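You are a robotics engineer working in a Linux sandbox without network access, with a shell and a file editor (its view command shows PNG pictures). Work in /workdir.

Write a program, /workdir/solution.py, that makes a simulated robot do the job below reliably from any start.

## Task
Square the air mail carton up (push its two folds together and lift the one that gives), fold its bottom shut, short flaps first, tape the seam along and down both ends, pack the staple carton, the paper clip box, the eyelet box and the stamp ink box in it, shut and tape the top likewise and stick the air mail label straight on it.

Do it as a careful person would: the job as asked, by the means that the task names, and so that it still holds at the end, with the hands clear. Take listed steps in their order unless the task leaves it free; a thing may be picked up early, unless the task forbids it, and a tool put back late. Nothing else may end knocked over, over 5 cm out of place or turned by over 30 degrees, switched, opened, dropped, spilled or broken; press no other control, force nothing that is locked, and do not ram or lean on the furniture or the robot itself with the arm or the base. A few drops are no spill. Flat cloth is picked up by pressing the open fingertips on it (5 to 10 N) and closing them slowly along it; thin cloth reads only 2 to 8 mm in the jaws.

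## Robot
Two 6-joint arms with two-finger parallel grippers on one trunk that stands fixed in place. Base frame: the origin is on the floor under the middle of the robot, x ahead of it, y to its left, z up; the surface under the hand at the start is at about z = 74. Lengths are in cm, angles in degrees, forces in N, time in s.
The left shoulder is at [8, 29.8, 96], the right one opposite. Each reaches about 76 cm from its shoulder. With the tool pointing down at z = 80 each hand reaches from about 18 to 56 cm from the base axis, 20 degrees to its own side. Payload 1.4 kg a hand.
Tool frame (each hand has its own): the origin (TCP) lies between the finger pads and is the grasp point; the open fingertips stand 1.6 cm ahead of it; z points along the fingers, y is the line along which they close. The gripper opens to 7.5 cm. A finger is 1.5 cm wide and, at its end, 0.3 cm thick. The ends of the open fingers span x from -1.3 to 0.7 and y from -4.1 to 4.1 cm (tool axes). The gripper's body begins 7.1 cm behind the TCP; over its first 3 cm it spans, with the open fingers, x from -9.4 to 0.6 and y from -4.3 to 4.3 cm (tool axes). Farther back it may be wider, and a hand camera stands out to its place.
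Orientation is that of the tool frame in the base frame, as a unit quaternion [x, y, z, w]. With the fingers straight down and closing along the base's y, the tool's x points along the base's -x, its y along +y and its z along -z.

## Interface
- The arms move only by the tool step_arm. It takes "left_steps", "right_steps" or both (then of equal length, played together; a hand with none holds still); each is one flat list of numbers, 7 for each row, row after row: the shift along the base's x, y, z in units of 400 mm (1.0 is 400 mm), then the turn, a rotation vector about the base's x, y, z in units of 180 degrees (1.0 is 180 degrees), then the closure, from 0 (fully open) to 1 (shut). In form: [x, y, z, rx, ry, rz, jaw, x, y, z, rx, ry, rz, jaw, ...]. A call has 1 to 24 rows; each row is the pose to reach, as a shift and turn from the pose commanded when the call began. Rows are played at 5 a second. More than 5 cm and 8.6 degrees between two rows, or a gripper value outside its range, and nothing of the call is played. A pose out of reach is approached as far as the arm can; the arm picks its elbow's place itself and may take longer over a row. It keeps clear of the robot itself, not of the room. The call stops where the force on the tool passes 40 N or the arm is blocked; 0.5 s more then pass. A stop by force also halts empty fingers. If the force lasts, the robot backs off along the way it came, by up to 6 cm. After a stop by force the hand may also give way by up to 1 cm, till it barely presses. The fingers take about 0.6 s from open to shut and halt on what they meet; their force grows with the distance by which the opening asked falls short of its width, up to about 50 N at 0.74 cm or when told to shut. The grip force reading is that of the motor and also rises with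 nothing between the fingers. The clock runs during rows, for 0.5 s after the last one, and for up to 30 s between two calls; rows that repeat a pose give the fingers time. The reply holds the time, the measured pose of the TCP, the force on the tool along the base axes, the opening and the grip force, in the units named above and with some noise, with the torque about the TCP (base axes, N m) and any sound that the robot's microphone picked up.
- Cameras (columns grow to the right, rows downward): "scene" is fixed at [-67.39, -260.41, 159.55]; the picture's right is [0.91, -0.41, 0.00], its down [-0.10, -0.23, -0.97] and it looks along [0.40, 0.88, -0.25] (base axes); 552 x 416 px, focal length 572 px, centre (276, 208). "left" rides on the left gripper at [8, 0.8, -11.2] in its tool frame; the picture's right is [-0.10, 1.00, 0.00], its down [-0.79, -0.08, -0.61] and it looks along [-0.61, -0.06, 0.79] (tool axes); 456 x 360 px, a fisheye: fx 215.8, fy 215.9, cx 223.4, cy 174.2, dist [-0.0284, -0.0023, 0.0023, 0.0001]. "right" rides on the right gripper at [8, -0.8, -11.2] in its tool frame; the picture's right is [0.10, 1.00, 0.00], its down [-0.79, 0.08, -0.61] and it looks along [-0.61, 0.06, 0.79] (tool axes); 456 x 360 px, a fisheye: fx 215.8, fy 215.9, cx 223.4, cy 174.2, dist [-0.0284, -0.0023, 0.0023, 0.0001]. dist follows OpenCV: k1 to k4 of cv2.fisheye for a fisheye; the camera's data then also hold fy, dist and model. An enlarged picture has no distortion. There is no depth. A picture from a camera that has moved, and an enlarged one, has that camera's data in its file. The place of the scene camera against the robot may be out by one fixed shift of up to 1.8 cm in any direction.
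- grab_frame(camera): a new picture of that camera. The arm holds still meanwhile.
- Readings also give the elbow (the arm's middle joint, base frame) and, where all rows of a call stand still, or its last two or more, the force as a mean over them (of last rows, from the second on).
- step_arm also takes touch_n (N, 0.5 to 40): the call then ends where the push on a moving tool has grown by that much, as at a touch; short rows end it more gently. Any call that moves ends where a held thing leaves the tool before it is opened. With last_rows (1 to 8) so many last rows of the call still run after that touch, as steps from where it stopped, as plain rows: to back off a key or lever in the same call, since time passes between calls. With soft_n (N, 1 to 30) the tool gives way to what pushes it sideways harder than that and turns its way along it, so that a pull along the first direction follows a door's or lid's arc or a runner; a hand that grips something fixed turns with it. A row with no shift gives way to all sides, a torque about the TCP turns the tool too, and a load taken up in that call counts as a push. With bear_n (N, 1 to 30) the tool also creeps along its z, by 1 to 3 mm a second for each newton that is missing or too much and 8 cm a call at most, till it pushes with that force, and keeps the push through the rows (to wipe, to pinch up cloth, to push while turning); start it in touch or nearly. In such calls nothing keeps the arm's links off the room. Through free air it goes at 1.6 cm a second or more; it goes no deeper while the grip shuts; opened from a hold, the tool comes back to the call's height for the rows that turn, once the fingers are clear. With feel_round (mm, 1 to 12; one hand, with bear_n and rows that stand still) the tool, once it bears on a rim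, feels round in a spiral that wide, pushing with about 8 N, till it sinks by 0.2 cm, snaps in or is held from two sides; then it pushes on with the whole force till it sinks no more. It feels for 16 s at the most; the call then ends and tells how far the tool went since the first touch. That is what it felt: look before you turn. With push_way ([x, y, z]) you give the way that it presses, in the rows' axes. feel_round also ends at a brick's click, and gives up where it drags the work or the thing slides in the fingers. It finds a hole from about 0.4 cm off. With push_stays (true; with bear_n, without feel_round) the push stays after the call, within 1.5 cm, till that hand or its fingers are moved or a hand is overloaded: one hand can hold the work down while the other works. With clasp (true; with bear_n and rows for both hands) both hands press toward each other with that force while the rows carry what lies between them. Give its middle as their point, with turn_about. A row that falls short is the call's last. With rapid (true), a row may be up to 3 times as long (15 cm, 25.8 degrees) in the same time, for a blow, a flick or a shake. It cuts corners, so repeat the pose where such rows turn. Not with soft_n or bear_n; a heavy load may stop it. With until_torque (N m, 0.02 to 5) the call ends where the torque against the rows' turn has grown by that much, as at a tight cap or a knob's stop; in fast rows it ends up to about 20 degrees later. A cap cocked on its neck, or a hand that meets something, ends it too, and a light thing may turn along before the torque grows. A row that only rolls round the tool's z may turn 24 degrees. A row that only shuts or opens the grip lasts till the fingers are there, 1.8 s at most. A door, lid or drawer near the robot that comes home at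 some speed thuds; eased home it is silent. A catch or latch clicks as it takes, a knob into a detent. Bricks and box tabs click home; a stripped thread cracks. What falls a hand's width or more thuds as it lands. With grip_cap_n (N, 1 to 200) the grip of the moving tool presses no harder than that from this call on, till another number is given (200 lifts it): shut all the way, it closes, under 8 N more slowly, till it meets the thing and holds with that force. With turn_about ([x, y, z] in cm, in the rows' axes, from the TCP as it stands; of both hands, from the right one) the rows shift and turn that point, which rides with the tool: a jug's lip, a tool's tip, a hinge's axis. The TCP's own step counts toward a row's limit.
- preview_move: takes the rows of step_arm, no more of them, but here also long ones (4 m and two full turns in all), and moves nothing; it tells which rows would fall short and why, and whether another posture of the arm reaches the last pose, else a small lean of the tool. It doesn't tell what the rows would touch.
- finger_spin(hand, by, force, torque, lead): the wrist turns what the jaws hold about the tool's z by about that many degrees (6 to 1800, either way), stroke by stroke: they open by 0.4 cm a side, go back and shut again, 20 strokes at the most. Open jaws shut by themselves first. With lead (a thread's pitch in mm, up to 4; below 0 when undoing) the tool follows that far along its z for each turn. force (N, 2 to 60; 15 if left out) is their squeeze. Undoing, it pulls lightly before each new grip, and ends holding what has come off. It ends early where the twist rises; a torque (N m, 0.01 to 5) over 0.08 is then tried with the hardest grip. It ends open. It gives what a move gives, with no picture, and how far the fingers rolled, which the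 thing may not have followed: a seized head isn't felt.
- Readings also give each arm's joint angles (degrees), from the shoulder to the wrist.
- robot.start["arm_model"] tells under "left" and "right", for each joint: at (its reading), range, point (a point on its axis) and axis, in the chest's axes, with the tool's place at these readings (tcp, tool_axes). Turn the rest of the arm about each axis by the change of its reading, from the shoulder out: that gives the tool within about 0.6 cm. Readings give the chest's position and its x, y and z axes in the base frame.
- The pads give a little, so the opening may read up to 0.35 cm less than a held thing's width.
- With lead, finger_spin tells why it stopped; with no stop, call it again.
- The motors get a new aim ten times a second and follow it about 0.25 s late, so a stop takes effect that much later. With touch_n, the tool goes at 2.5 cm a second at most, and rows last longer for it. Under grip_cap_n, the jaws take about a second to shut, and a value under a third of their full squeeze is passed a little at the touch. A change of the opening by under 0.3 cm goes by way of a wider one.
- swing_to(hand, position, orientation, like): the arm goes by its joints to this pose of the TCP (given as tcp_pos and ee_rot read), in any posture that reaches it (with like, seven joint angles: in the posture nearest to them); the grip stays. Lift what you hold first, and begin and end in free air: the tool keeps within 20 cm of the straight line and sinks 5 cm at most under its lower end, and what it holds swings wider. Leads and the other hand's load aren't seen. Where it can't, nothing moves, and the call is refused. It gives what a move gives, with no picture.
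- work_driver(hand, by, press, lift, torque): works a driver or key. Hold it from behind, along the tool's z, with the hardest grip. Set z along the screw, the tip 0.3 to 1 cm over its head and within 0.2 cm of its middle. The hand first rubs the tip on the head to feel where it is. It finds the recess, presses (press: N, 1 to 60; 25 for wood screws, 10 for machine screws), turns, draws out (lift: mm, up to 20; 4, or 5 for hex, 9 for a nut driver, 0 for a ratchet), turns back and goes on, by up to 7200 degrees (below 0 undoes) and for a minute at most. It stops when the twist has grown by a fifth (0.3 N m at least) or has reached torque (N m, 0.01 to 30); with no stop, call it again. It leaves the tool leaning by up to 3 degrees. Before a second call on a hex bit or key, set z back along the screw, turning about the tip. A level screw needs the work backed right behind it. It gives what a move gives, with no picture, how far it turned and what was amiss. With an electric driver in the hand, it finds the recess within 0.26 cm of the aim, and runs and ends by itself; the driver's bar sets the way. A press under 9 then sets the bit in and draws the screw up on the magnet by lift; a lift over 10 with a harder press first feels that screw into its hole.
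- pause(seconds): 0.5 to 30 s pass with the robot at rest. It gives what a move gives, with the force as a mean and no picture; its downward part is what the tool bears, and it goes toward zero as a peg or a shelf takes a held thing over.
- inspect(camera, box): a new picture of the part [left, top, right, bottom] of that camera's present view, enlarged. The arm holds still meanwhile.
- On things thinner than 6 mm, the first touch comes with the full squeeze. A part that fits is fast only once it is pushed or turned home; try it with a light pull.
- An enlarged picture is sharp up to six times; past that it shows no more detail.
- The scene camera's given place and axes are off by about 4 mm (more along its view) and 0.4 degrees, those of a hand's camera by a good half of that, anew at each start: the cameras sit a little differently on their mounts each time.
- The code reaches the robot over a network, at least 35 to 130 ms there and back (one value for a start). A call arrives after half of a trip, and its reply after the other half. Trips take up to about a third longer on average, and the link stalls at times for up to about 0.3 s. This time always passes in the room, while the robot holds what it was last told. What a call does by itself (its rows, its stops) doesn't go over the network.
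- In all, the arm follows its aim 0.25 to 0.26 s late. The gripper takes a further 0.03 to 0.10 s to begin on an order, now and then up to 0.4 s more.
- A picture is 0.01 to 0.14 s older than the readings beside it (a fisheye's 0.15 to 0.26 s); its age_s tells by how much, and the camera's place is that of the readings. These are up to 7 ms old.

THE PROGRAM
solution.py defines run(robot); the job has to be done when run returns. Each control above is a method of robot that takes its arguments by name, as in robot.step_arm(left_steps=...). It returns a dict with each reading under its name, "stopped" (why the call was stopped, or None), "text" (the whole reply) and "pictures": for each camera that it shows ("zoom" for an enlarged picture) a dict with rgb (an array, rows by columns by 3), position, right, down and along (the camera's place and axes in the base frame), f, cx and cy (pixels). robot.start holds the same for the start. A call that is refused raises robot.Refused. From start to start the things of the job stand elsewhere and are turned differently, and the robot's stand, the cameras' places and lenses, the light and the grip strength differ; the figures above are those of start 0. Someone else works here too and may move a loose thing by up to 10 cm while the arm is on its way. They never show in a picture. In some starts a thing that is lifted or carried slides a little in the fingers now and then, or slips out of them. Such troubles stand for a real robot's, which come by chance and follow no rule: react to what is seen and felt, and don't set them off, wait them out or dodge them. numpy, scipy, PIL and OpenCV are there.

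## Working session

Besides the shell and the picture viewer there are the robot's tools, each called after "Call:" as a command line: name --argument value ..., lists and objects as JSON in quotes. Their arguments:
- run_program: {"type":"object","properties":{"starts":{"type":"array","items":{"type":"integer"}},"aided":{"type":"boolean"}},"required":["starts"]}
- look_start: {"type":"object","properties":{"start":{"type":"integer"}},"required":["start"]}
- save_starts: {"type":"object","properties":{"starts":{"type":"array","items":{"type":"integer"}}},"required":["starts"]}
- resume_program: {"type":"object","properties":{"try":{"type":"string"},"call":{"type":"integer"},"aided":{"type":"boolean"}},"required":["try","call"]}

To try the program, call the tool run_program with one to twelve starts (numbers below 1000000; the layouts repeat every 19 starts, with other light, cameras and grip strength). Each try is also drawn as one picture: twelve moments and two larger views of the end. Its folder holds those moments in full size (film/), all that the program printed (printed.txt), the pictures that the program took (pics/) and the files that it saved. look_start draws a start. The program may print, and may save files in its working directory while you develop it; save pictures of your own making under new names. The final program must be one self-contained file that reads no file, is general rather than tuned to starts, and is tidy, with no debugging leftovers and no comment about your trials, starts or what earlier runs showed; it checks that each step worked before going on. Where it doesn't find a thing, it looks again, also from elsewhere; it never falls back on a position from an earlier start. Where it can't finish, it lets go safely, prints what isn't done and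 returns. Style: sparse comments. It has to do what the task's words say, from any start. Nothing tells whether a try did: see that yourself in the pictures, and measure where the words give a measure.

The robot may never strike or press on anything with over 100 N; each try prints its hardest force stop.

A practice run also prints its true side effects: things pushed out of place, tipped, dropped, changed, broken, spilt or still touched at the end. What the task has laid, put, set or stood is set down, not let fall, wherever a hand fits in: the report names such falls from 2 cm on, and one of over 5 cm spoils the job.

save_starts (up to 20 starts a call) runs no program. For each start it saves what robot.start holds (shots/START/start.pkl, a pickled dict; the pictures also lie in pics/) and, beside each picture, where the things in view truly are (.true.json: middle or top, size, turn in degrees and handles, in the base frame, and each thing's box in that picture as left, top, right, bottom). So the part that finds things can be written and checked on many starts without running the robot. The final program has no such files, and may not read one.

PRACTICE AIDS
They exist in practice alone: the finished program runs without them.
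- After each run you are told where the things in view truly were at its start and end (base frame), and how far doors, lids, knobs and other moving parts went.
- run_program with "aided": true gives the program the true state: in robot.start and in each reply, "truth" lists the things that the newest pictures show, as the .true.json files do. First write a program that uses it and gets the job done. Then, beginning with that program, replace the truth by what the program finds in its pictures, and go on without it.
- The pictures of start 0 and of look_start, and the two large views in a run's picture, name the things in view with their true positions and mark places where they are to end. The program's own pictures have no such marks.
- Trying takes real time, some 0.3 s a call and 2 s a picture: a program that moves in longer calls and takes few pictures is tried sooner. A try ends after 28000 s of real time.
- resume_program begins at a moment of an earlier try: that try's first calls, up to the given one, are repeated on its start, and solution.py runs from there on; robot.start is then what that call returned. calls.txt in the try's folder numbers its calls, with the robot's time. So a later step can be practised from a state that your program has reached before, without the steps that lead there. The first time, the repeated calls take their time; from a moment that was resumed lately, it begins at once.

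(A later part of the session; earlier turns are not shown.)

Call:
run_program --starts '[212,213,214,215,216,217,218,219,220,221,222,223]'

```text
start 212: the program ran to its end; ended at 890 s after 495 calls; force stops 0; side effects: none; picture: runs/066_start212/film.png
truly, at the start (base frame, cm): staple carton middle [55.9, 44.6, 75.5], turned -71.0 degrees; air mail carton inside top [51.3, 5.8, 81.3], turned -138.0 degrees; paper clip box middle [34.8, 41.2, 75.2], turned -31.0 degrees; eyelet box middle [31.6, 26.9, 75.4], turned 94.0 degrees; stamp ink box middle [63.4, 28.2, 75.7], turned -180.0 degrees; air mail label middle [58.5, -50.0, 81.5], turned -90.0 degrees; air mail carton right bottom flap middle [35.7, -3.0, 74.4], turned to -0.0 degrees (shut 90.0, open 0.0); air mail carton back bottom flap middle [38.1, -0.4, 75.1], turned to 0.0 degrees (shut 90.0, open 0.0); air mail carton right wall middle [41.2, -9.2, 74.4], turned to 2.0 degrees (shut 90.0, open 0.0); air mail carton back wall middle [43.8, -6.9, 75.1], turned to 178.0 degrees (shut 90.0, open 0.0); air mail carton left bottom flap middle [51.4, 10.9, 74.8], turned to 0.0 degrees (shut 90.0, open 0.0); air mail carton front bottom flap middle [48.5, 8.9, 74.2], turned to 0.0 degrees (shut 90.0, open 0.0); air mail carton right top flap middle [46.7, -15.3, 74.4], turned to -0.0 degrees (shut 90.0, open 0.0); air mail carton back top flap middle [49.6, -13.3, 75.1], turned to 0.0 degrees (shut 90.0, open 0.0); air mail carton left wall middle [56.9, 4.8, 74.8], turned to 2.0 degrees (shut 90.0, open 0.0); air mail carton front top flap middle [60.0, -4.0, 74.2], turned to 0.0 degrees (shut 90.0, open 0.0)
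truly, at the end (base frame, cm): air mail carton middle [50.2, 0.5, 79.2], turned -102.0 degrees; air mail label middle [45.5, 0.5, 84.5], turned -12.0 degrees; blue tape gun middle [45.3, -36.8, 76.9], turned 10.0 degrees; air mail carton left top flap middle [44.8, 8.6, 83.8], turned to 92.4 degrees (shut 90.0, open 0.0); air mail carton left wall middle [45.4, 12.2, 79.2], turned to 87.3 degrees (shut 90.0, open 0.0); air mail carton right wall middle [40.8, -8.7, 79.2], turned to 87.3 degrees (shut 90.0, open 0.0); air mail carton right top flap middle [41.4, -5.2, 83.9], turned to 90.0 degrees (shut 90.0, open 0.0); air mail carton back top flap middle [39.5, 2.2, 84.3], turned to 90.0 degrees (shut 90.0, open 0.0); air mail carton back wall middle [36.0, 2.9, 79.2], turned to 92.7 degrees (shut 90.0, open 0.0); label feeder middle [61.1, -50.0, 77.7], turned -90.0 degrees; air mail carton front top flap middle [46.7, 1.3, 84.3], turned to 90.3 degrees (shut 90.0, open 0.0)
truly, parts that move: air mail carton right bottom flap turns from 90 (shut) to 0 (open) degrees: -0 at the start, -0 to 151.2 on the way, 89.7 at the end; air mail carton back bottom flap turns from 90 (shut) to 0 (open) degrees: 0 at the start, 0 to 90.4 on the way, 90 at the end; air mail carton right wall turns from 90 (shut) to 0 (open) degrees: 2 at the start, 2 to 135 on the way, 87.3 at the end; air mail carton back wall turns from 90 (shut) to 0 (open) degrees: 178 at the start, 45 to 178 on the way, 92.7 at the end; air mail carton left bottom flap turns from 90 (shut) to 0 (open) degrees: 0 at the start, 0 to 154.9 on the way, 89.7 at the end; air mail carton front bottom flap turns from 90 (shut) to 0 (open) degrees: 0 at the start, 0 to 90.4 on the way, 90 at the end; air mail carton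 right top flap turns from 90 (shut) to 0 (open) degrees: -0 at the start, -2.6 to 148.5 on the way, 90 at the end; air mail carton back top flap turns from 90 (shut) to 0 (open) degrees: 0 at the start, -8.9 to 90.4 on the way, 90 at the end
The carton is packed, taped and labelled.

start 213: the program ran to its end; ended at 824 s after 432 calls; force stops 0; side effects: none; picture: runs/066_start213/film.png
truly, at the start (base frame, cm): staple carton middle [28.8, 49.4, 75.5], turned -51.0 degrees; air mail carton inside top [35.5, 17.0, 81.3], turned -90.0 degrees; paper clip box middle [38.0, 52.9, 75.2], turned 113.0 degrees; eyelet box middle [51.8, 34.5, 75.4], turned 41.0 degrees; stamp ink box middle [52.1, 46.6, 75.7], turned -137.0 degrees; air mail label middle [53.5, -35.0, 81.5], turned -90.0 degrees; air mail carton back bottom flap middle [31.4, 3.0, 75.1], turned to 0.0 degrees (shut 90.0, open 0.0); air mail carton right bottom flap middle [31.8, -0.5, 74.4], turned to -0.0 degrees (shut 90.0, open 0.0); air mail carton back wall middle [40.0, 3.0, 75.1], turned to 178.0 degrees (shut 90.0, open 0.0); air mail carton right wall middle [40.0, -0.5, 74.4], turned to 2.0 degrees (shut 90.0, open 0.0); air mail carton front bottom flap middle [31.4, 17.0, 74.2], turned to 0.0 degrees (shut 90.0, open 0.0); air mail carton left bottom flap middle [31.8, 20.5, 74.8], turned to 0.0 degrees (shut 90.0, open 0.0); air mail carton left wall middle [40.0, 20.5, 74.8], turned to 2.0 degrees (shut 90.0, open 0.0); air mail carton back top flap middle [48.6, 3.0, 75.1], turned to 0.0 degrees (shut 90.0, open 0.0); air mail carton front top flap middle [48.6, 17.0, 74.2], turned to 0.0 degrees (shut 90.0, open 0.0); air mail carton left top flap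 middle [48.2, 20.5, 74.8], turned to 0.0 degrees (shut 90.0, open 0.0)
truly, at the end (base frame, cm): air mail carton middle [49.4, 3.9, 79.2], turned -93.0 degrees; air mail label middle [44.8, 3.4, 84.5], turned -3.0 degrees; blue tape gun middle [40.0, -21.6, 76.9], turned 10.0 degrees; air mail carton left top flap middle [42.7, 11.0, 83.8], turned to 91.2 degrees (shut 90.0, open 0.0); air mail carton left wall middle [42.8, 14.6, 79.2], turned to 87.3 degrees (shut 90.0, open 0.0); label feeder middle [56.1, -35.0, 77.7], turned -90.0 degrees; air mail carton back top flap middle [38.6, 3.8, 84.3], turned to 90.0 degrees (shut 90.0, open 0.0); air mail carton right wall middle [41.7, -6.8, 79.2], turned to 87.3 degrees (shut 90.0, open 0.0); air mail carton right top flap middle [41.7, -3.2, 83.9], turned to 90.0 degrees (shut 90.0, open 0.0); air mail carton back wall middle [35.1, 3.9, 79.2], turned to 92.7 degrees (shut 90.0, open 0.0); air mail carton front top flap middle [45.9, 4.0, 84.3], turned to 90.3 degrees (shut 90.0, open 0.0); air mail carton back bottom flap middle [38.6, 3.8, 74.2], turned to 90.0 degrees (shut 90.0, open 0.0)
truly, parts that move: air mail carton back bottom flap turns from 90 (shut) to 0 (open) degrees: 0 at the start, 0 to 90.4 on the way, 90 at the end; air mail carton right bottom flap turns from 90 (shut) to 0 (open) degrees: -0 at the start, -0 to 152.7 on the way, 89.7 at the end; air mail carton back wall turns from 90 (shut) to 0 (open) degrees: 178 at the start, 45 to 178 on the way, 92.7 at the end; air mail carton right wall turns from 90 (shut) to 0 (open) degrees: 2 at the start, 2 to 135 on the way, 87.3 at the end; air mail carton front bottom flap turns from 90 (shut) to 0 (open) degrees: 0 at the start, 0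 to 90.4 on the way, 90 at the end; air mail carton left bottom flap turns from 90 (shut) to 0 (open) degrees: 0 at the start, 0 to 152.5 on the way, 89.7 at the end; air mail carton left wall turns from 90 (shut) to 0 (open) degrees: 2 at the start, 2 to 135 on the way, 87.3 at the end; air mail carton back top flap turns from 90 (shut) to 0 (open) degrees: 0 at the start, -11.5 to 90.4 on the way, 90 at the end
The carton is packed, taped and labelled.

start 214: the program ran to its end; ended at 940 s after 509 calls; force stops 0; side effects: none; picture: runs/066_start214/film.png
truly, at the start (base frame, cm): air mail carton middle [35.2, 8.9, 74.2], turned -31.0 degrees; staple carton middle [46.1, 36.9, 75.5], turned 96.0 degrees; air mail carton inside top [32.9, 5.1, 81.3], turned -31.0 degrees; paper clip box middle [24.1, 38.2, 75.2], turned -6.0 degrees; eyelet box middle [47.2, 23.6, 75.4], turned 83.0 degrees; stamp ink box middle [37.8, 45.5, 75.7], turned -73.0 degrees; air mail label middle [57.9, -26.3, 81.5], turned -107.0 degrees; air mail carton left bottom flap middle [27.9, 3.7, 74.8], turned to 0.0 degrees (shut 90.0, open 0.0); air mail carton front bottom flap middle [30.7, 1.5, 74.2], turned to 0.0 degrees (shut 90.0, open 0.0); air mail carton left wall middle [32.2, 10.7, 74.8], turned to 2.0 degrees (shut 90.0, open 0.0); air mail carton back bottom flap middle [42.6, -5.8, 75.1], turned to 0.0 degrees (shut 90.0, open 0.0); air mail carton back wall middle [47.1, 1.6, 75.1], turned to 178.0 degrees (shut 90.0, open 0.0); blue tape gun middle [35.0, -21.8, 76.9], turned 26.0 degrees; air mail carton left top flap middle [36.5, 17.7, 74.8], turned to 0.0 degrees (shut 90.0, open 0.0); air mail carton front top flap middle [39.7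, 16.2, 74.2], turned to 0.0 degrees (shut 90.0, open 0.0); air mail carton back top flap middle [51.6, 8.9, 75.1], turned to 0.0 degrees (shut 90.0, open 0.0)
truly, at the end (base frame, cm): air mail carton middle [49.9, -0.9, 79.2], turned -113.0 degrees; air mail label middle [46.0, 0.0, 84.5], turned -23.0 degrees; blue tape gun middle [35.1, -21.7, 76.9], turned 27.0 degrees; air mail carton right wall middle [39.0, -8.3, 79.2], turned to 87.3 degrees (shut 90.0, open 0.0); air mail carton left top flap middle [46.1, 8.1, 83.7], turned to 93.0 degrees (shut 90.0, open 0.0); air mail carton right top flap middle [40.3, -4.9, 83.8], turned to 91.7 degrees (shut 90.0, open 0.0); air mail carton left wall middle [47.4, 11.4, 79.2], turned to 87.3 degrees (shut 90.0, open 0.0); air mail carton back top flap middle [39.8, 2.7, 84.3], turned to 90.0 degrees (shut 90.0, open 0.0); air mail carton back wall middle [36.5, 4.1, 79.2], turned to 92.7 degrees (shut 90.0, open 0.0); label feeder middle [60.4, -27.0, 77.7], turned -107.0 degrees; air mail carton front top flap middle [46.7, 0.4, 84.3], turned to 90.3 degrees (shut 90.0, open 0.0)
truly, parts that move: air mail carton left bottom flap turns from 90 (shut) to 0 (open) degrees: 0 at the start, 0 to 152.3 on the way, 89.7 at the end; air mail carton front bottom flap turns from 90 (shut) to 0 (open) degrees: 0 at the start, 0 to 90.4 on the way, 90 at the end; air mail carton left wall turns from 90 (shut) to 0 (open) degrees: 2 at the start, 2 to 135 on the way, 87.3 at the end; air mail carton back bottom flap turns from 90 (shut) to 0 (open) degrees: 0 at the start, 0 to 90.4 on the way, 90 at the end; air mail carton back wall turns from 90 (shut) to 0 (open) degrees: 178 at the start, 45 to 178 on the way,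 92.7 at the end; air mail carton left top flap turns from 90 (shut) to 0 (open) degrees: 0 at the start, -5 to 154.4 on the way, 93 at the end; air mail carton front top flap turns from 90 (shut) to 0 (open) degrees: 0 at the start, -7.9 to 90.4 on the way, 90.3 at the end; air mail carton back top flap turns from 90 (shut) to 0 (open) degrees: 0 at the start, -9.5 to 90.4 on the way, 90 at the end
The carton is packed, taped and labelled.

start 215: the program ran to its end; ended at 904 s after 505 calls; force stops 0; side effects: none; picture: runs/066_start215/film.png
truly, at the start (base frame, cm): air mail carton middle [32.2, 3.7, 74.2], turned -94.0 degrees; staple carton middle [33.9, 25.0, 75.5], turned 38.0 degrees; air mail carton inside top [27.7, 4.1, 81.3], turned -94.0 degrees; paper clip box middle [60.2, 35.9, 75.2], turned -121.0 degrees; eyelet box middle [28.7, 34.5, 75.4], turned 102.0 degrees; stamp ink box middle [46.0, 52.0, 75.7], turned -17.0 degrees; air mail label middle [57.0, -41.1, 81.5], turned -102.0 degrees; air mail carton back wall middle [31.1, -10.2, 75.1], turned to 178.0 degrees (shut 90.0, open 0.0); air mail carton back bottom flap middle [22.5, -9.6, 75.1], turned to 0.0 degrees (shut 90.0, open 0.0); air mail carton front bottom flap middle [23.6, 4.4, 74.2], turned to 0.0 degrees (shut 90.0, open 0.0); air mail carton left bottom flap middle [24.2, 7.8, 74.8], turned to 0.0 degrees (shut 90.0, open 0.0); air mail carton left wall middle [32.4, 7.2, 74.8], turned to 2.0 degrees (shut 90.0, open 0.0); air mail carton right bottom flap middle [22.7, -13.1, 74.4], turned to -0.0 degrees (shut 90.0, open 0.0); air mail carton right wall middle [30.9, -13.8, 74.4], turned to 2.0 degrees (shut 90.0, open 0.0); air mail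 carton back top flap middle [39.8, -10.9, 75.1], turned to 0.0 degrees (shut 90.0, open 0.0); air mail carton front top flap middle [40.8, 3.1, 74.2], turned to 0.0 degrees (shut 90.0, open 0.0)
truly, at the end (base frame, cm): air mail carton middle [43.3, -0.8, 79.2], turned -113.0 degrees; air mail label middle [39.2, 1.2, 84.5], turned -24.0 degrees; blue tape gun middle [34.2, -30.3, 76.9], turned 15.0 degrees; air mail carton left top flap middle [39.5, 8.2, 83.8], turned to 92.4 degrees (shut 90.0, open 0.0); air mail carton left wall middle [40.7, 11.5, 79.2], turned to 87.3 degrees (shut 90.0, open 0.0); air mail carton right wall middle [32.4, -8.2, 79.2], turned to 87.3 degrees (shut 90.0, open 0.0); air mail carton right top flap middle [33.7, -4.8, 83.8], turned to 91.6 degrees (shut 90.0, open 0.0); air mail carton back top flap middle [33.1, 2.8, 84.3], turned to 90.0 degrees (shut 90.0, open 0.0); air mail carton back wall middle [29.8, 4.2, 79.2], turned to 92.7 degrees (shut 90.0, open 0.0); label feeder middle [59.5, -41.7, 77.7], turned -102.0 degrees; air mail carton front top flap middle [40.0, 0.6, 84.3], turned to 90.3 degrees (shut 90.0, open 0.0)
truly, parts that move: air mail carton back wall turns from 90 (shut) to 0 (open) degrees: 178 at the start, 45 to 178 on the way, 92.7 at the end; air mail carton back bottom flap turns from 90 (shut) to 0 (open) degrees: 0 at the start, 0 to 90.4 on the way, 90 at the end; air mail carton front bottom flap turns from 90 (shut) to 0 (open) degrees: 0 at the start, 0 to 90.4 on the way, 90 at the end; air mail carton left bottom flap turns from 90 (shut) to 0 (open) degrees: 0 at the start, 0 to 151.5 on the way, 89.7 at the end; air mail carton left wall turns from 90 (shut) to 0 (open) degrees: 2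 at the start, 2 to 135 on the way, 87.3 at the end; air mail carton right bottom flap turns from 90 (shut) to 0 (open) degrees: -0 at the start, -0 to 152.6 on the way, 89.7 at the end; air mail carton right wall turns from 90 (shut) to 0 (open) degrees: 2 at the start, 2 to 135 on the way, 87.3 at the end; air mail carton back top flap turns from 90 (shut) to 0 (open) degrees: 0 at the start, -10.8 to 90.4 on the way, 90 at the end
The carton is packed, taped and labelled.

start 216: the program ran to its end; ended at 964 s after 551 calls; force stops 0; side effects: none; picture: runs/066_start216/film.png
truly, at the start (base frame, cm): air mail carton middle [30.6, 7.4, 74.2], turned -72.0 degrees; staple carton middle [29.7, 23.6, 75.5], turned -3.0 degrees; air mail carton inside top [26.4, 6.0, 81.3], turned -72.0 degrees; paper clip box middle [55.7, 38.8, 75.2], turned 129.0 degrees; eyelet box middle [45.7, 25.7, 75.4], turned 149.0 degrees; stamp ink box middle [43.5, 36.2, 75.7], turned -28.0 degrees; air mail label middle [58.0, -39.7, 81.5], turned -103.0 degrees; air mail carton back bottom flap middle [26.8, -8.5, 75.1], turned to 0.0 degrees (shut 90.0, open 0.0); air mail carton back wall middle [35.0, -5.8, 75.1], turned to 178.0 degrees (shut 90.0, open 0.0); air mail carton right bottom flap middle [28.3, -11.8, 74.4], turned to -0.0 degrees (shut 90.0, open 0.0); air mail carton front bottom flap middle [22.4, 4.7, 74.2], turned to 0.0 degrees (shut 90.0, open 0.0); air mail carton left bottom flap middle [21.7, 8.2, 74.8], turned to 0.0 degrees (shut 90.0, open 0.0); air mail carton left wall middle [29.5, 10.8, 74.8], turned to 2.0 degrees (shut 90.0, open 0.0); air mail carton back top flap middle [43.2, -3.1, 75.1], turned to 0.0 degrees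 (shut 90.0, open 0.0); air mail carton front top flap middle [38.8, 10.1, 74.2], turned to 0.0 degrees (shut 90.0, open 0.0); air mail carton left top flap middle [37.4, 13.4, 74.8], turned to 0.0 degrees (shut 90.0, open 0.0)
truly, at the end (base frame, cm): air mail carton middle [49.8, -0.3, 79.2], turned -113.0 degrees; air mail label middle [45.6, 0.6, 84.5], turned -22.0 degrees; blue tape gun middle [34.3, -27.0, 76.9], turned 12.0 degrees; air mail carton left top flap middle [46.0, 8.7, 83.8], turned to 91.7 degrees (shut 90.0, open 0.0); air mail carton right wall middle [39.0, -7.6, 79.2], turned to 87.4 degrees (shut 90.0, open 0.0); air mail carton right top flap middle [40.2, -4.3, 83.9], turned to 90.0 degrees (shut 90.0, open 0.0); air mail carton left wall middle [47.2, 12.1, 79.2], turned to 87.4 degrees (shut 90.0, open 0.0); air mail carton back top flap middle [39.7, 3.3, 84.3], turned to 89.9 degrees (shut 90.0, open 0.0); air mail carton back wall middle [36.4, 4.7, 79.2], turned to 92.6 degrees (shut 90.0, open 0.0); label feeder middle [60.5, -40.3, 77.7], turned -103.0 degrees; air mail carton front top flap middle [46.6, 1.1, 84.3], turned to 90.3 degrees (shut 90.0, open 0.0); air mail carton back bottom flap middle [39.7, 3.3, 74.2], turned to 90.0 degrees (shut 90.0, open 0.0)
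truly, parts that move: air mail carton back bottom flap turns from 90 (shut) to 0 (open) degrees: 0 at the start, 0 to 90.4 on the way, 90 at the end; air mail carton back wall turns from 90 (shut) to 0 (open) degrees: 178 at the start, 45 to 178 on the way, 92.6 at the end; air mail carton right bottom flap turns from 90 (shut) to 0 (open) degrees: -0 at the start, -0 to 153.1 on the way, 89.7 at the end; air mail carton front bottom flap turns from 90 (shut) to 0 (open) degrees: 0 at the start, 0 to 90.4 on the way, 90 at the end; air mail carton left bottom flap turns from 90 (shut) to 0 (open) degrees: 0 at the start, 0 to 150.9 on the way, 89.7 at the end; air mail carton left wall turns from 90 (shut) to 0 (open) degrees: 2 at the start, 2 to 135 on the way, 87.4 at the end; air mail carton back top flap turns from 90 (shut) to 0 (open) degrees: 0 at the start, -11 to 90.4 on the way, 89.9 at the end; air mail carton front top flap turns from 90 (shut) to 0 (open) degrees: 0 at the start, -14.6 to 90.4 on the way, 90.3 at the end
The carton is packed, taped and labelled.

start 217: the program ran to its end; ended at 892 s after 460 calls; force stops 0; side effects: none; picture: runs/066_start217/film.png
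truly, at the start (base frame, cm): staple carton middle [42.9, 44.7, 75.5], turned -176.0 degrees; air mail carton inside top [39.4, 16.3, 81.3], turned -72.0 degrees; paper clip box middle [58.4, 34.5, 75.2], turned 3.0 degrees; eyelet box middle [62.9, 20.1, 75.4], turned 20.0 degrees; stamp ink box middle [28.3, 36.3, 75.7], turned 120.0 degrees; air mail label middle [65.6, -40.5, 81.5], turned -56.0 degrees; air mail carton back bottom flap middle [39.9, 1.7, 75.1], turned to 0.0 degrees (shut 90.0, open 0.0); air mail carton right bottom flap middle [41.4, -1.5, 74.4], turned to -0.0 degrees (shut 90.0, open 0.0); air mail carton front bottom flap middle [35.4, 14.9, 74.2], turned to 0.0 degrees (shut 90.0, open 0.0); air mail carton back wall middle [48.1, 4.4, 75.1], turned to 178.0 degrees (shut 90.0, open 0.0); air mail carton right wall middle [49.2, 1.0, 74.4], turned to 2.0 degrees (shut 90.0, open 0.0); air mail carton left bottom flap middle [34.7, 18.4, 74.8], turned to 0.0 degrees (shut 90.0, open 0.0); air mail carton left wall middle [42.5, 21.0, 74.8], turned to 2.0 degrees (shut 90.0, open 0.0); blue tape gun middle [42.1, -29.4, 76.9], turned -1.0 degrees; air mail carton back top flap middle [56.3, 7.1, 75.1], turned to 0.0 degrees (shut 90.0, open 0.0); air mail carton right top flap middle [57.0, 3.7, 74.4], turned to -0.0 degrees (shut 90.0, open 0.0)
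truly, at the end (base frame, cm): air mail carton middle [50.1, 0.4, 79.2], turned -102.0 degrees; air mail label middle [45.4, 0.7, 84.5], turned -11.0 degrees; blue tape gun middle [42.1, -29.4, 76.9], turned -1.0 degrees; air mail carton left top flap middle [44.7, 8.6, 83.7], turned to 92.7 degrees (shut 90.0, open 0.0); air mail carton left wall middle [45.2, 12.1, 79.2], turned to 87.5 degrees (shut 90.0, open 0.0); air mail carton right wall middle [40.8, -8.8, 79.2], turned to 87.5 degrees (shut 90.0, open 0.0); air mail carton right top flap middle [41.4, -5.3, 83.8], turned to 91.8 degrees (shut 90.0, open 0.0); air mail carton back top flap middle [39.4, 2.1, 84.3], turned to 90.0 degrees (shut 90.0, open 0.0); air mail carton back wall middle [35.9, 2.8, 79.2], turned to 92.5 degrees (shut 90.0, open 0.0); air mail carton front top flap middle [46.6, 1.2, 84.3], turned to 90.4 degrees (shut 90.0, open 0.0); air mail carton back bottom flap middle [39.4, 2.1, 74.2], turned to 90.0 degrees (shut 90.0, open 0.0); label feeder middle [67.7, -39.1, 77.7], turned -56.0 degrees
truly, parts that move: air mail carton back bottom flap turns from 90 (shut) to 0 (open) degrees: 0 at the start, 0 to 90.4 on the way, 90 at the end; air mail carton right bottom flap turns from 90 (shut) to 0 (open) degrees: -0 at the start, -0 to 150.4 on the way, 89.7 at the end; air mail carton front bottom flap turns from 90 (shut) to 0 (open) degrees: 0 at the start, 0 to 90.4 on the way, 90 at the end; air mail carton back wall turns from 90 (shut) to 0 (open) degrees: 178 at the start, 45 to 178 on the way, 92.5 at the end; air mail carton right wall turns from 90 (shut) to 0 (open) degrees: 2 at the start, 2 to 135 on the way, 87.5 at the end; air mail carton left bottom flap turns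 from 90 (shut) to 0 (open) degrees: 0 at the start, 0 to 151.8 on the way, 89.7 at the end; air mail carton left wall turns from 90 (shut) to 0 (open) degrees: 2 at the start, 2 to 135 on the way, 87.5 at the end; air mail carton back top flap turns from 90 (shut) to 0 (open) degrees: 0 at the start, -10.2 to 90.4 on the way, 90 at the end
The carton is packed, taped and labelled.

start 218: the program ran to its end; ended at 960 s after 513 calls; force stops 0; side effects: none; picture: runs/066_start218/film.png
truly, at the start (base frame, cm): air mail carton middle [47.9, 2.1, 74.2], turned -77.0 degrees; staple carton middle [45.9, 19.0, 75.5], turned 29.0 degrees; air mail carton inside top [43.5, 1.1, 81.3], turned -77.0 degrees; paper clip box middle [61.3, 25.3, 75.2], turned -172.0 degrees; eyelet box middle [73.9, 23.0, 75.4], turned 3.0 degrees; stamp ink box middle [49.0, 47.8, 75.7], turned 71.0 degrees; air mail label middle [76.5, -45.4, 81.5], turned -125.0 degrees; air mail carton front bottom flap middle [39.5, 0.1, 74.2], turned to 0.0 degrees (shut 90.0, open 0.0); air mail carton left bottom flap middle [39.0, 3.6, 74.8], turned to 0.0 degrees (shut 90.0, open 0.0); air mail carton back bottom flap middle [42.8, -13.5, 75.1], turned to 0.0 degrees (shut 90.0, open 0.0); air mail carton left wall middle [47.1, 5.5, 74.8], turned to 2.0 degrees (shut 90.0, open 0.0); air mail carton right bottom flap middle [43.9, -16.8, 74.4], turned to -0.0 degrees (shut 90.0, open 0.0); air mail carton left top flap middle [55.1, 7.5, 74.8], turned to 0.0 degrees (shut 90.0, open 0.0); air mail carton back wall middle [51.1, -11.5, 75.1], turned to 178.0 degrees (shut 90.0, open 0.0); air mail carton right wall middle [52.0, -14.9, 74.4], turned to 2.0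 degrees (shut 90.0, open 0.0); air mail carton back top flap middle [59.5, -9.5, 75.1], turned to 0.0 degrees (shut 90.0, open 0.0)
truly, at the end (base frame, cm): air mail carton middle [51.1, 0.6, 79.2], turned -102.0 degrees; air mail label middle [46.8, 0.7, 84.5], turned -14.0 degrees; blue tape gun middle [52.3, -40.5, 76.9], turned 0.0 degrees; air mail carton left top flap middle [45.7, 8.8, 83.7], turned to 93.9 degrees (shut 90.0, open 0.0); air mail carton left wall middle [46.3, 12.3, 79.2], turned to 87.3 degrees (shut 90.0, open 0.0); air mail carton right wall middle [41.7, -8.6, 79.2], turned to 87.3 degrees (shut 90.0, open 0.0); air mail carton right top flap middle [42.4, -5.1, 83.9], turned to 90.3 degrees (shut 90.0, open 0.0); air mail carton back top flap middle [40.4, 2.3, 84.3], turned to 89.9 degrees (shut 90.0, open 0.0); air mail carton back wall middle [36.9, 3.0, 79.2], turned to 92.7 degrees (shut 90.0, open 0.0); air mail carton front top flap middle [47.6, 1.4, 84.3], turned to 90.4 degrees (shut 90.0, open 0.0)
truly, parts that move: air mail carton front bottom flap turns from 90 (shut) to 0 (open) degrees: 0 at the start, 0 to 90.4 on the way, 90 at the end; air mail carton left bottom flap turns from 90 (shut) to 0 (open) degrees: 0 at the start, 0 to 152.4 on the way, 89.7 at the end; air mail carton back bottom flap turns from 90 (shut) to 0 (open) degrees: 0 at the start, 0 to 90.4 on the way, 90 at the end; air mail carton left wall turns from 90 (shut) to 0 (open) degrees: 2 at the start, 2 to 135 on the way, 87.3 at the end; air mail carton right bottom flap turns from 90 (shut) to 0 (open) degrees: -0 at the start, -0 to 150.3 on the way, 89.7 at the end; air mail carton left top flap turns from 90 (shut) to 0 (open) degrees: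 0 at the start, -0.3 to 155.7 on the way, 93.9 at the end; air mail carton back wall turns from 90 (shut) to 0 (open) degrees: 178 at the start, 45 to 178 on the way, 92.7 at the end; air mail carton right wall turns from 90 (shut) to 0 (open) degrees: 2 at the start, 2 to 135 on the way, 87.3 at the end
The carton is packed, taped and labelled.

start 219: the program ran to its end; ended at 905 s after 472 calls; force stops 0; side effects: none; picture: runs/066_start219/film.png
truly, at the start (base frame, cm): staple carton middle [39.1, 47.4, 75.5], turned 79.0 degrees; air mail carton inside top [44.2, 8.7, 81.3], turned -88.0 degrees; paper clip box middle [68.4, 43.1, 75.2], turned 77.0 degrees; eyelet box middle [53.2, 24.2, 75.4], turned 16.0 degrees; stamp ink box middle [54.7, 52.5, 75.7], turned -79.0 degrees; air mail label middle [63.5, -40.0, 81.5], turned -90.0 degrees; air mail carton back bottom flap middle [40.6, -5.4, 75.1], turned to 0.0 degrees (shut 90.0, open 0.0); air mail carton right bottom flap middle [41.1, -8.9, 74.4], turned to -0.0 degrees (shut 90.0, open 0.0); air mail carton front bottom flap middle [40.1, 8.6, 74.2], turned to 0.0 degrees (shut 90.0, open 0.0); air mail carton left bottom flap middle [40.3, 12.1, 74.8], turned to 0.0 degrees (shut 90.0, open 0.0); air mail carton back wall middle [49.2, -5.1, 75.1], turned to 178.0 degrees (shut 90.0, open 0.0); air mail carton right wall middle [49.3, -8.6, 74.4], turned to 2.0 degrees (shut 90.0, open 0.0); air mail carton left wall middle [48.6, 12.4, 74.8], turned to 2.0 degrees (shut 90.0, open 0.0); air mail carton back top flap middle [57.8, -4.8, 75.1], turned to 0.0 degrees (shut 90.0, open 0.0); air mail carton left top flap middle [56.8, 12.7, 74.8], turned to 0.0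 degrees (shut 90.0, open 0.0); blue tape gun middle [49.9, -26.6, 76.9], turned 10.0 degrees
truly, at the end (base frame, cm): air mail carton middle [51.3, 0.5, 79.2], turned -103.0 degrees; air mail label middle [46.6, 0.9, 84.5], turned -11.0 degrees; blue tape gun middle [49.9, -26.5, 76.9], turned 10.0 degrees; air mail carton left top flap middle [45.9, 8.7, 83.9], turned to 90.3 degrees (shut 90.0, open 0.0); air mail carton left wall middle [46.6, 12.2, 79.2], turned to 87.3 degrees (shut 90.0, open 0.0); air mail carton right wall middle [41.9, -8.7, 79.2], turned to 87.3 degrees (shut 90.0, open 0.0); air mail carton right top flap middle [42.6, -5.2, 83.9], turned to 90.8 degrees (shut 90.0, open 0.0); air mail carton back top flap middle [40.7, 2.2, 84.3], turned to 89.9 degrees (shut 90.0, open 0.0); air mail carton back wall middle [37.2, 3.0, 79.2], turned to 92.7 degrees (shut 90.0, open 0.0); air mail carton front top flap middle [47.8, 1.3, 84.3], turned to 90.3 degrees (shut 90.0, open 0.0); label feeder middle [66.1, -40.0, 77.7], turned -90.0 degrees
truly, parts that move: air mail carton back bottom flap turns from 90 (shut) to 0 (open) degrees: 0 at the start, 0 to 90.4 on the way, 90 at the end; air mail carton right bottom flap turns from 90 (shut) to 0 (open) degrees: -0 at the start, -0 to 151.8 on the way, 89.7 at the end; air mail carton front bottom flap turns from 90 (shut) to 0 (open) degrees: 0 at the start, 0 to 90.4 on the way, 90 at the end; air mail carton left bottom flap turns from 90 (shut) to 0 (open) degrees: 0 at the start, 0 to 150.7 on the way, 89.7 at the end; air mail carton back wall turns from 90 (shut) to 0 (open) degrees: 178 at the start, 45 to 178 on the way, 92.7 at the end; air mail carton right wall turns from 90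 (shut) to 0 (open) degrees: 2 at the start, 2 to 135 on the way, 87.3 at the end; air mail carton left wall turns from 90 (shut) to 0 (open) degrees: 2 at the start, 2 to 135 on the way, 87.3 at the end; air mail carton back top flap turns from 90 (shut) to 0 (open) degrees: 0 at the start, -10.4 to 90.4 on the way, 89.9 at the end
The carton is packed, taped and labelled.

start 220: the program ran to its end; ended at 910 s after 491 calls; force stops 0; side effects: none; picture: runs/066_start220/film.png
truly, at the start (base frame, cm): air mail carton middle [30.0, 2.0, 74.2], turned -90.0 degrees; staple carton middle [47.4, 2.3, 75.5], turned -126.0 degrees; air mail carton inside top [25.5, 2.0, 81.3], turned -90.0 degrees; paper clip box middle [47.0, 25.0, 75.2], turned -135.0 degrees; eyelet box middle [40.4, 40.7, 75.4], turned -15.0 degrees; stamp ink box middle [51.2, 14.0, 75.7], turned 94.0 degrees; air mail label middle [43.5, -50.0, 81.5], turned -90.0 degrees; air mail carton back wall middle [30.0, -12.0, 75.1], turned to 178.0 degrees (shut 90.0, open 0.0); air mail carton left top flap middle [38.2, 5.5, 74.8], turned to 0.0 degrees (shut 90.0, open 0.0); air mail carton left wall middle [30.0, 5.5, 74.8], turned to 2.0 degrees (shut 90.0, open 0.0); air mail carton right wall middle [30.0, -15.5, 74.4], turned to 2.0 degrees (shut 90.0, open 0.0); air mail carton back top flap middle [38.6, -12.0, 75.1], turned to 0.0 degrees (shut 90.0, open 0.0); air mail carton back bottom flap middle [21.4, -12.0, 75.1], turned to 0.0 degrees (shut 90.0, open 0.0); air mail carton right top flap middle [38.2, -15.5, 74.4], turned to -0.0 degrees (shut 90.0, open 0.0); air mail carton front top flap middle [38.6, 2.0, 74.2], turned to 0.0 degrees (shut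 90.0, open 0.0); air mail carton left bottom flap middle [21.8, 5.5, 74.8], turned to 0.0 degrees (shut 90.0, open 0.0)
truly, at the end (base frame, cm): air mail carton middle [50.0, 0.7, 79.2], turned -102.0 degrees; air mail label middle [45.1, 0.9, 84.5], turned -10.0 degrees; blue tape gun middle [29.9, -36.5, 76.9], turned 10.0 degrees; label feeder middle [46.1, -50.0, 77.7], turned -90.0 degrees; air mail carton left top flap middle [44.6, 8.9, 83.7], turned to 93.6 degrees (shut 90.0, open 0.0); air mail carton left wall middle [45.2, 12.4, 79.2], turned to 87.2 degrees (shut 90.0, open 0.0); air mail carton right wall middle [40.7, -8.5, 79.2], turned to 87.2 degrees (shut 90.0, open 0.0); air mail carton right top flap middle [41.3, -5.0, 83.9], turned to 90.8 degrees (shut 90.0, open 0.0); air mail carton back top flap middle [39.3, 2.4, 84.3], turned to 90.0 degrees (shut 90.0, open 0.0); air mail carton back wall middle [35.9, 3.1, 79.2], turned to 92.8 degrees (shut 90.0, open 0.0); air mail carton front top flap middle [46.5, 1.5, 84.3], turned to 90.4 degrees (shut 90.0, open 0.0)
truly, parts that move: air mail carton back wall turns from 90 (shut) to 0 (open) degrees: 178 at the start, 45 to 178 on the way, 92.8 at the end; air mail carton left top flap turns from 90 (shut) to 0 (open) degrees: 0 at the start, -1 to 155.1 on the way, 93.6 at the end; air mail carton left wall turns from 90 (shut) to 0 (open) degrees: 2 at the start, 2 to 135 on the way, 87.2 at the end; air mail carton right wall turns from 90 (shut) to 0 (open) degrees: 2 at the start, 2 to 135 on the way, 87.2 at the end; air mail carton back top flap turns from 90 (shut) to 0 (open) degrees: 0 at the start, -9.5 to 90.4 on the way, 90 at the end; air mail carton back bottom flap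 turns from 90 (shut) to 0 (open) degrees: 0 at the start, 0 to 90.4 on the way, 89.9 at the end; air mail carton right top flap turns from 90 (shut) to 0 (open) degrees: -0 at the start, -3 to 150.6 on the way, 90.8 at the end; air mail carton front top flap turns from 90 (shut) to 0 (open) degrees: 0 at the start, -6.6 to 90.4 on the way, 90.4 at the end
The carton is packed, taped and labelled.

start 221: the program ran to its end; ended at 869 s after 491 calls; force stops 1, the hardest at 40 N; side effects: none; picture: runs/066_start221/film.png
truly, at the start (base frame, cm): staple carton middle [25.3, 45.2, 75.5], turned 171.0 degrees; air mail carton inside top [35.5, 12.0, 81.3], turned -90.0 degrees; paper clip box middle [31.0, 32.6, 75.2], turned -9.0 degrees; eyelet box middle [39.8, 26.4, 75.4], turned 95.0 degrees; stamp ink box middle [58.0, 14.7, 75.7], turned -166.0 degrees; air mail label middle [53.5, -40.0, 81.5], turned -90.0 degrees; air mail carton back bottom flap middle [31.4, -2.0, 75.1], turned to 0.0 degrees (shut 90.0, open 0.0); air mail carton right bottom flap middle [31.8, -5.5, 74.4], turned to -0.0 degrees (shut 90.0, open 0.0); air mail carton back wall middle [40.0, -2.0, 75.1], turned to 178.0 degrees (shut 90.0, open 0.0); air mail carton left bottom flap middle [31.8, 15.5, 74.8], turned to 0.0 degrees (shut 90.0, open 0.0); air mail carton front bottom flap middle [31.4, 12.0, 74.2], turned to 0.0 degrees (shut 90.0, open 0.0); air mail carton right wall middle [40.0, -5.5, 74.4], turned to 2.0 degrees (shut 90.0, open 0.0); air mail carton left wall middle [40.0, 15.5, 74.8], turned to 2.0 degrees (shut 90.0, open 0.0); air mail carton back top flap middle [48.6, -2.0, 75.1], turned to 0.0 degrees (shut 90.0, open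 0.0); air mail carton right top flap middle [48.2, -5.5, 74.4], turned to -0.0 degrees (shut 90.0, open 0.0); air mail carton left top flap middle [48.2, 15.5, 74.8], turned to 0.0 degrees (shut 90.0, open 0.0)
truly, at the end (base frame, cm): air mail label middle [59.2, -41.3, 81.5], turned -45.0 degrees; blue tape gun middle [39.8, -26.7, 76.9], turned 10.0 degrees; air mail carton left top flap middle [44.6, 8.7, 83.8], turned to 92.4 degrees (shut 90.0, open 0.0); air mail carton left wall middle [45.2, 12.3, 79.2], turned to 87.2 degrees (shut 90.0, open 0.0); air mail carton right wall middle [40.6, -8.6, 79.2], turned to 87.2 degrees (shut 90.0, open 0.0); air mail carton right top flap middle [41.2, -5.1, 83.8], turned to 91.7 degrees (shut 90.0, open 0.0); label feeder middle [58.1, -39.7, 77.7], turned -80.0 degrees; air mail carton back top flap middle [39.3, 2.3, 84.3], turned to 90.1 degrees (shut 90.0, open 0.0); air mail carton back wall middle [35.8, 3.1, 79.2], turned to 92.8 degrees (shut 90.0, open 0.0); air mail carton front top flap middle [46.5, 1.4, 84.3], turned to 90.3 degrees (shut 90.0, open 0.0)
truly, parts that move: air mail carton back bottom flap turns from 90 (shut) to 0 (open) degrees: 0 at the start, 0 to 90.4 on the way, 90 at the end; air mail carton right bottom flap turns from 90 (shut) to 0 (open) degrees: -0 at the start, -0 to 153 on the way, 89.7 at the end; air mail carton back wall turns from 90 (shut) to 0 (open) degrees: 178 at the start, 45 to 178 on the way, 92.8 at the end; air mail carton left bottom flap turns from 90 (shut) to 0 (open) degrees: 0 at the start, 0 to 152.9 on the way, 89.7 at the end; air mail carton front bottom flap turns from 90 (shut) to 0 (open) degrees: 0 at the start, 0 to 90.4 on the way, 90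 at the end; air mail carton right wall turns from 90 (shut) to 0 (open) degrees: 2 at the start, 2 to 135 on the way, 87.2 at the end; air mail carton left wall turns from 90 (shut) to 0 (open) degrees: 2 at the start, 2 to 135 on the way, 87.2 at the end; air mail carton back top flap turns from 90 (shut) to 0 (open) degrees: 0 at the start, -11.4 to 90.4 on the way, 90.1 at the end
Stopped: the label did not come off the feeder. Not done: stick the label on, put the tape gun back.

start 222: the program ran to its end; ended at 986 s after 567 calls; force stops 0; side effects: none; picture: runs/066_start222/film.png
truly, at the start (base frame, cm): staple carton middle [24.4, 31.7, 75.5], turned 136.0 degrees; air mail carton inside top [34.6, 13.9, 81.3], turned -129.0 degrees; paper clip box middle [43.9, 41.5, 75.2], turned 27.0 degrees; eyelet box middle [41.8, 29.4, 75.4], turned -91.0 degrees; stamp ink box middle [54.7, 22.1, 75.7], turned 177.0 degrees; air mail label middle [56.9, -44.9, 81.5], turned -74.0 degrees; air mail carton back wall middle [29.2, 0.2, 75.1], turned to 178.0 degrees (shut 90.0, open 0.0); air mail carton right wall middle [26.9, -2.5, 74.4], turned to 2.0 degrees (shut 90.0, open 0.0); air mail carton back bottom flap middle [22.5, 5.7, 75.1], turned to 0.0 degrees (shut 90.0, open 0.0); air mail carton back top flap middle [35.8, -5.3, 75.1], turned to 0.0 degrees (shut 90.0, open 0.0); air mail carton right top flap middle [33.3, -7.7, 74.4], turned to -0.0 degrees (shut 90.0, open 0.0); air mail carton front bottom flap middle [31.4, 16.5, 74.2], turned to 0.0 degrees (shut 90.0, open 0.0); air mail carton left wall middle [40.3, 13.7, 74.8], turned to 2.0 degrees (shut 90.0, open 0.0); air mail carton front top flap middle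 [44.7, 5.5, 74.2], turned to 0.0 degrees (shut 90.0, open 0.0); air mail carton left bottom flap middle [33.9, 19.0, 74.8], turned to 0.0 degrees (shut 90.0, open 0.0); air mail carton left top flap middle [46.6, 8.5, 74.8], turned to 0.0 degrees (shut 90.0, open 0.0)
truly, at the end (base frame, cm): air mail carton middle [34.3, 15.8, 79.2], turned -130.0 degrees; air mail label middle [29.4, 18.0, 84.8], turned -29.0 degrees; air mail carton left top flap middle [33.2, 25.5, 83.8], turned to 92.0 degrees (shut 90.0, open 0.0); air mail carton back top flap middle [25.6, 22.1, 84.4], turned to 89.5 degrees (shut 90.0, open 0.0); air mail carton left wall middle [35.4, 28.3, 79.3], turned to 87.3 degrees (shut 90.0, open 0.0); air mail carton front top flap middle [31.6, 18.0, 84.3], turned to 90.2 degrees (shut 90.0, open 0.0); blue tape gun middle [35.1, -40.3, 76.9], turned -1.0 degrees; air mail carton back wall middle [22.8, 24.4, 79.3], turned to 92.7 degrees (shut 90.0, open 0.0); air mail carton right top flap middle [23.9, 14.7, 83.9], turned to 89.8 degrees (shut 90.0, open 0.0); air mail carton right wall middle [21.7, 11.8, 79.3], turned to 87.3 degrees (shut 90.0, open 0.0); label feeder middle [39.1, 6.6, 77.7], turned -39.0 degrees
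truly, parts that move: air mail carton back wall turns from 90 (shut) to 0 (open) degrees: 178 at the start, 45 to 178 on the way, 92.7 at the end; air mail carton right wall turns from 90 (shut) to 0 (open) degrees: 2 at the start, 2 to 135 on the way, 87.3 at the end; air mail carton back bottom flap turns from 90 (shut) to 0 (open) degrees: 0 at the start, 0 to 90.4 on the way, 89.8 at the end; air mail carton back top flap turns from 90 (shut) to 0 (open) degrees: 0 at the start, -9.5 to 90.4 on the way, 89.5 at the end; air mail carton right top flap turns from 90 (shut) to 0 (open) degrees: -0 at the start, -2.5 to 146.7 on the way, 89.8 at the end; air mail carton front bottom flap turns from 90 (shut) to 0 (open) degrees: 0 at the start, 0 to 90.4 on the way, 90.1 at the end; air mail carton left wall turns from 90 (shut) to 0 (open) degrees: 2 at the start, 2 to 135 on the way, 87.3 at the end; air mail carton front top flap turns from 90 (shut) to 0 (open) degrees: 0 at the start, -7.7 to 90.4 on the way, 90.2 at the end
Stopped: the label is not seen to sit straight on the carton. Not done: stick the label on, put the tape gun back.

start 223: the program ran to its end; ended at 826 s after 445 calls; force stops 0; side effects: none; picture: runs/066_start223/film.png
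truly, at the start (base frame, cm): air mail carton middle [40.5, 12.9, 74.2], turned 9.0 degrees; staple carton middle [40.3, 33.8, 75.5], turned 138.0 degrees; air mail carton inside top [41.2, 8.5, 81.3], turned 9.0 degrees; paper clip box middle [47.9, 49.9, 75.2], turned -19.0 degrees; eyelet box middle [57.3, 40.4, 75.4], turned 151.0 degrees; stamp ink box middle [68.6, 34.4, 75.7], turned -130.0 degrees; air mail label middle [69.7, -32.7, 81.5], turned -111.0 degrees; air mail carton left bottom flap middle [38.3, 4.2, 74.8], turned to 0.0 degrees (shut 90.0, open 0.0); air mail carton front bottom flap middle [41.8, 4.4, 74.2], turned to 0.0 degrees (shut 90.0, open 0.0); air mail carton left wall middle [37.0, 12.4, 74.8], turned to 2.0 degrees (shut 90.0, open 0.0); air mail carton left top flap middle [35.7, 20.5, 74.8], turned to 0.0 degrees (shut 90.0, open 0.0); air mail carton front top flap middle [39.1, 21.5, 74.2], turned to 0.0 degrees (shut 90.0, open 0.0); air mail carton back bottom flap middle [55.6, 6.6, 75.1], turned to 0.0 degrees (shut 90.0, open 0.0); blue tape gun middle [47.0, -25.4, 76.9], turned 3.0 degrees; air mail carton back wall middle [54.3, 15.1, 75.1], turned to 178.0 degrees (shut 90.0, open 0.0); air mail carton right bottom flap middle [59.1, 7.5, 74.4], turned to -0.0 degrees (shut 90.0, open 0.0)
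truly, at the end (base frame, cm): air mail label middle [45.4, 1.0, 84.5], turned -4.0 degrees; blue tape gun middle [47.2, -25.3, 76.9], turned 3.0 degrees; air mail carton left wall middle [42.8, 12.2, 79.2], turned to 87.2 degrees (shut 90.0, open 0.0); air mail carton left top flap middle [42.8, 8.7, 83.7], turned to 93.1 degrees (shut 90.0, open 0.0); air mail carton right wall middle [41.6, -9.1, 79.2], turned to 87.2 degrees (shut 90.0, open 0.0); air mail carton right top flap middle [41.7, -5.5, 83.9], turned to 90.2 degrees (shut 90.0, open 0.0); air mail carton back top flap middle [38.6, 1.5, 84.3], turned to 90.0 degrees (shut 90.0, open 0.0); air mail carton back wall middle [35.0, 1.7, 79.2], turned to 92.8 degrees (shut 90.0, open 0.0); air mail carton front top flap middle [45.9, 1.7, 84.3], turned to 90.4 degrees (shut 90.0, open 0.0)
truly, parts that move: air mail carton left bottom flap turns from 90 (shut) to 0 (open) degrees: 0 at the start, 0 to 155.8 on the way, 89.7 at the end; air mail carton front bottom flap turns from 90 (shut) to 0 (open) degrees: 0 at the start, 0 to 90.4 on the way, 90 at the end; air mail carton left wall turns from 90 (shut) to 0 (open) degrees: 2 at the start, 2 to 135 on the way, 87.2 at the end; air mail carton left top flap turns from 90 (shut) to 0 (open) degrees: 0 at the start, -0.5 to 154.5 on the way, 93.1 at the end; air mail carton front top flap turns from 90 (shut) to 0 (open) degrees: 0 at the start, -7.4 to 90.4 on the way, 90.4 at the end; air mail carton back bottom flap turns from 90 (shut) to 0 (open) degrees: 0 at the start, 0 to 90.4 on the way, 90 at the end; air mail carton back wall turns from 90 (shut) to 0 (open) degrees: 178 at the start, 45 to 178 on the way, 92.8 at the end; air mail carton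 right bottom flap turns from 90 (shut) to 0 (open) degrees: -0 at the start, -0.2 to 152.1 on the way, 89.7 at the end
The carton is packed, taped and labelled.
```

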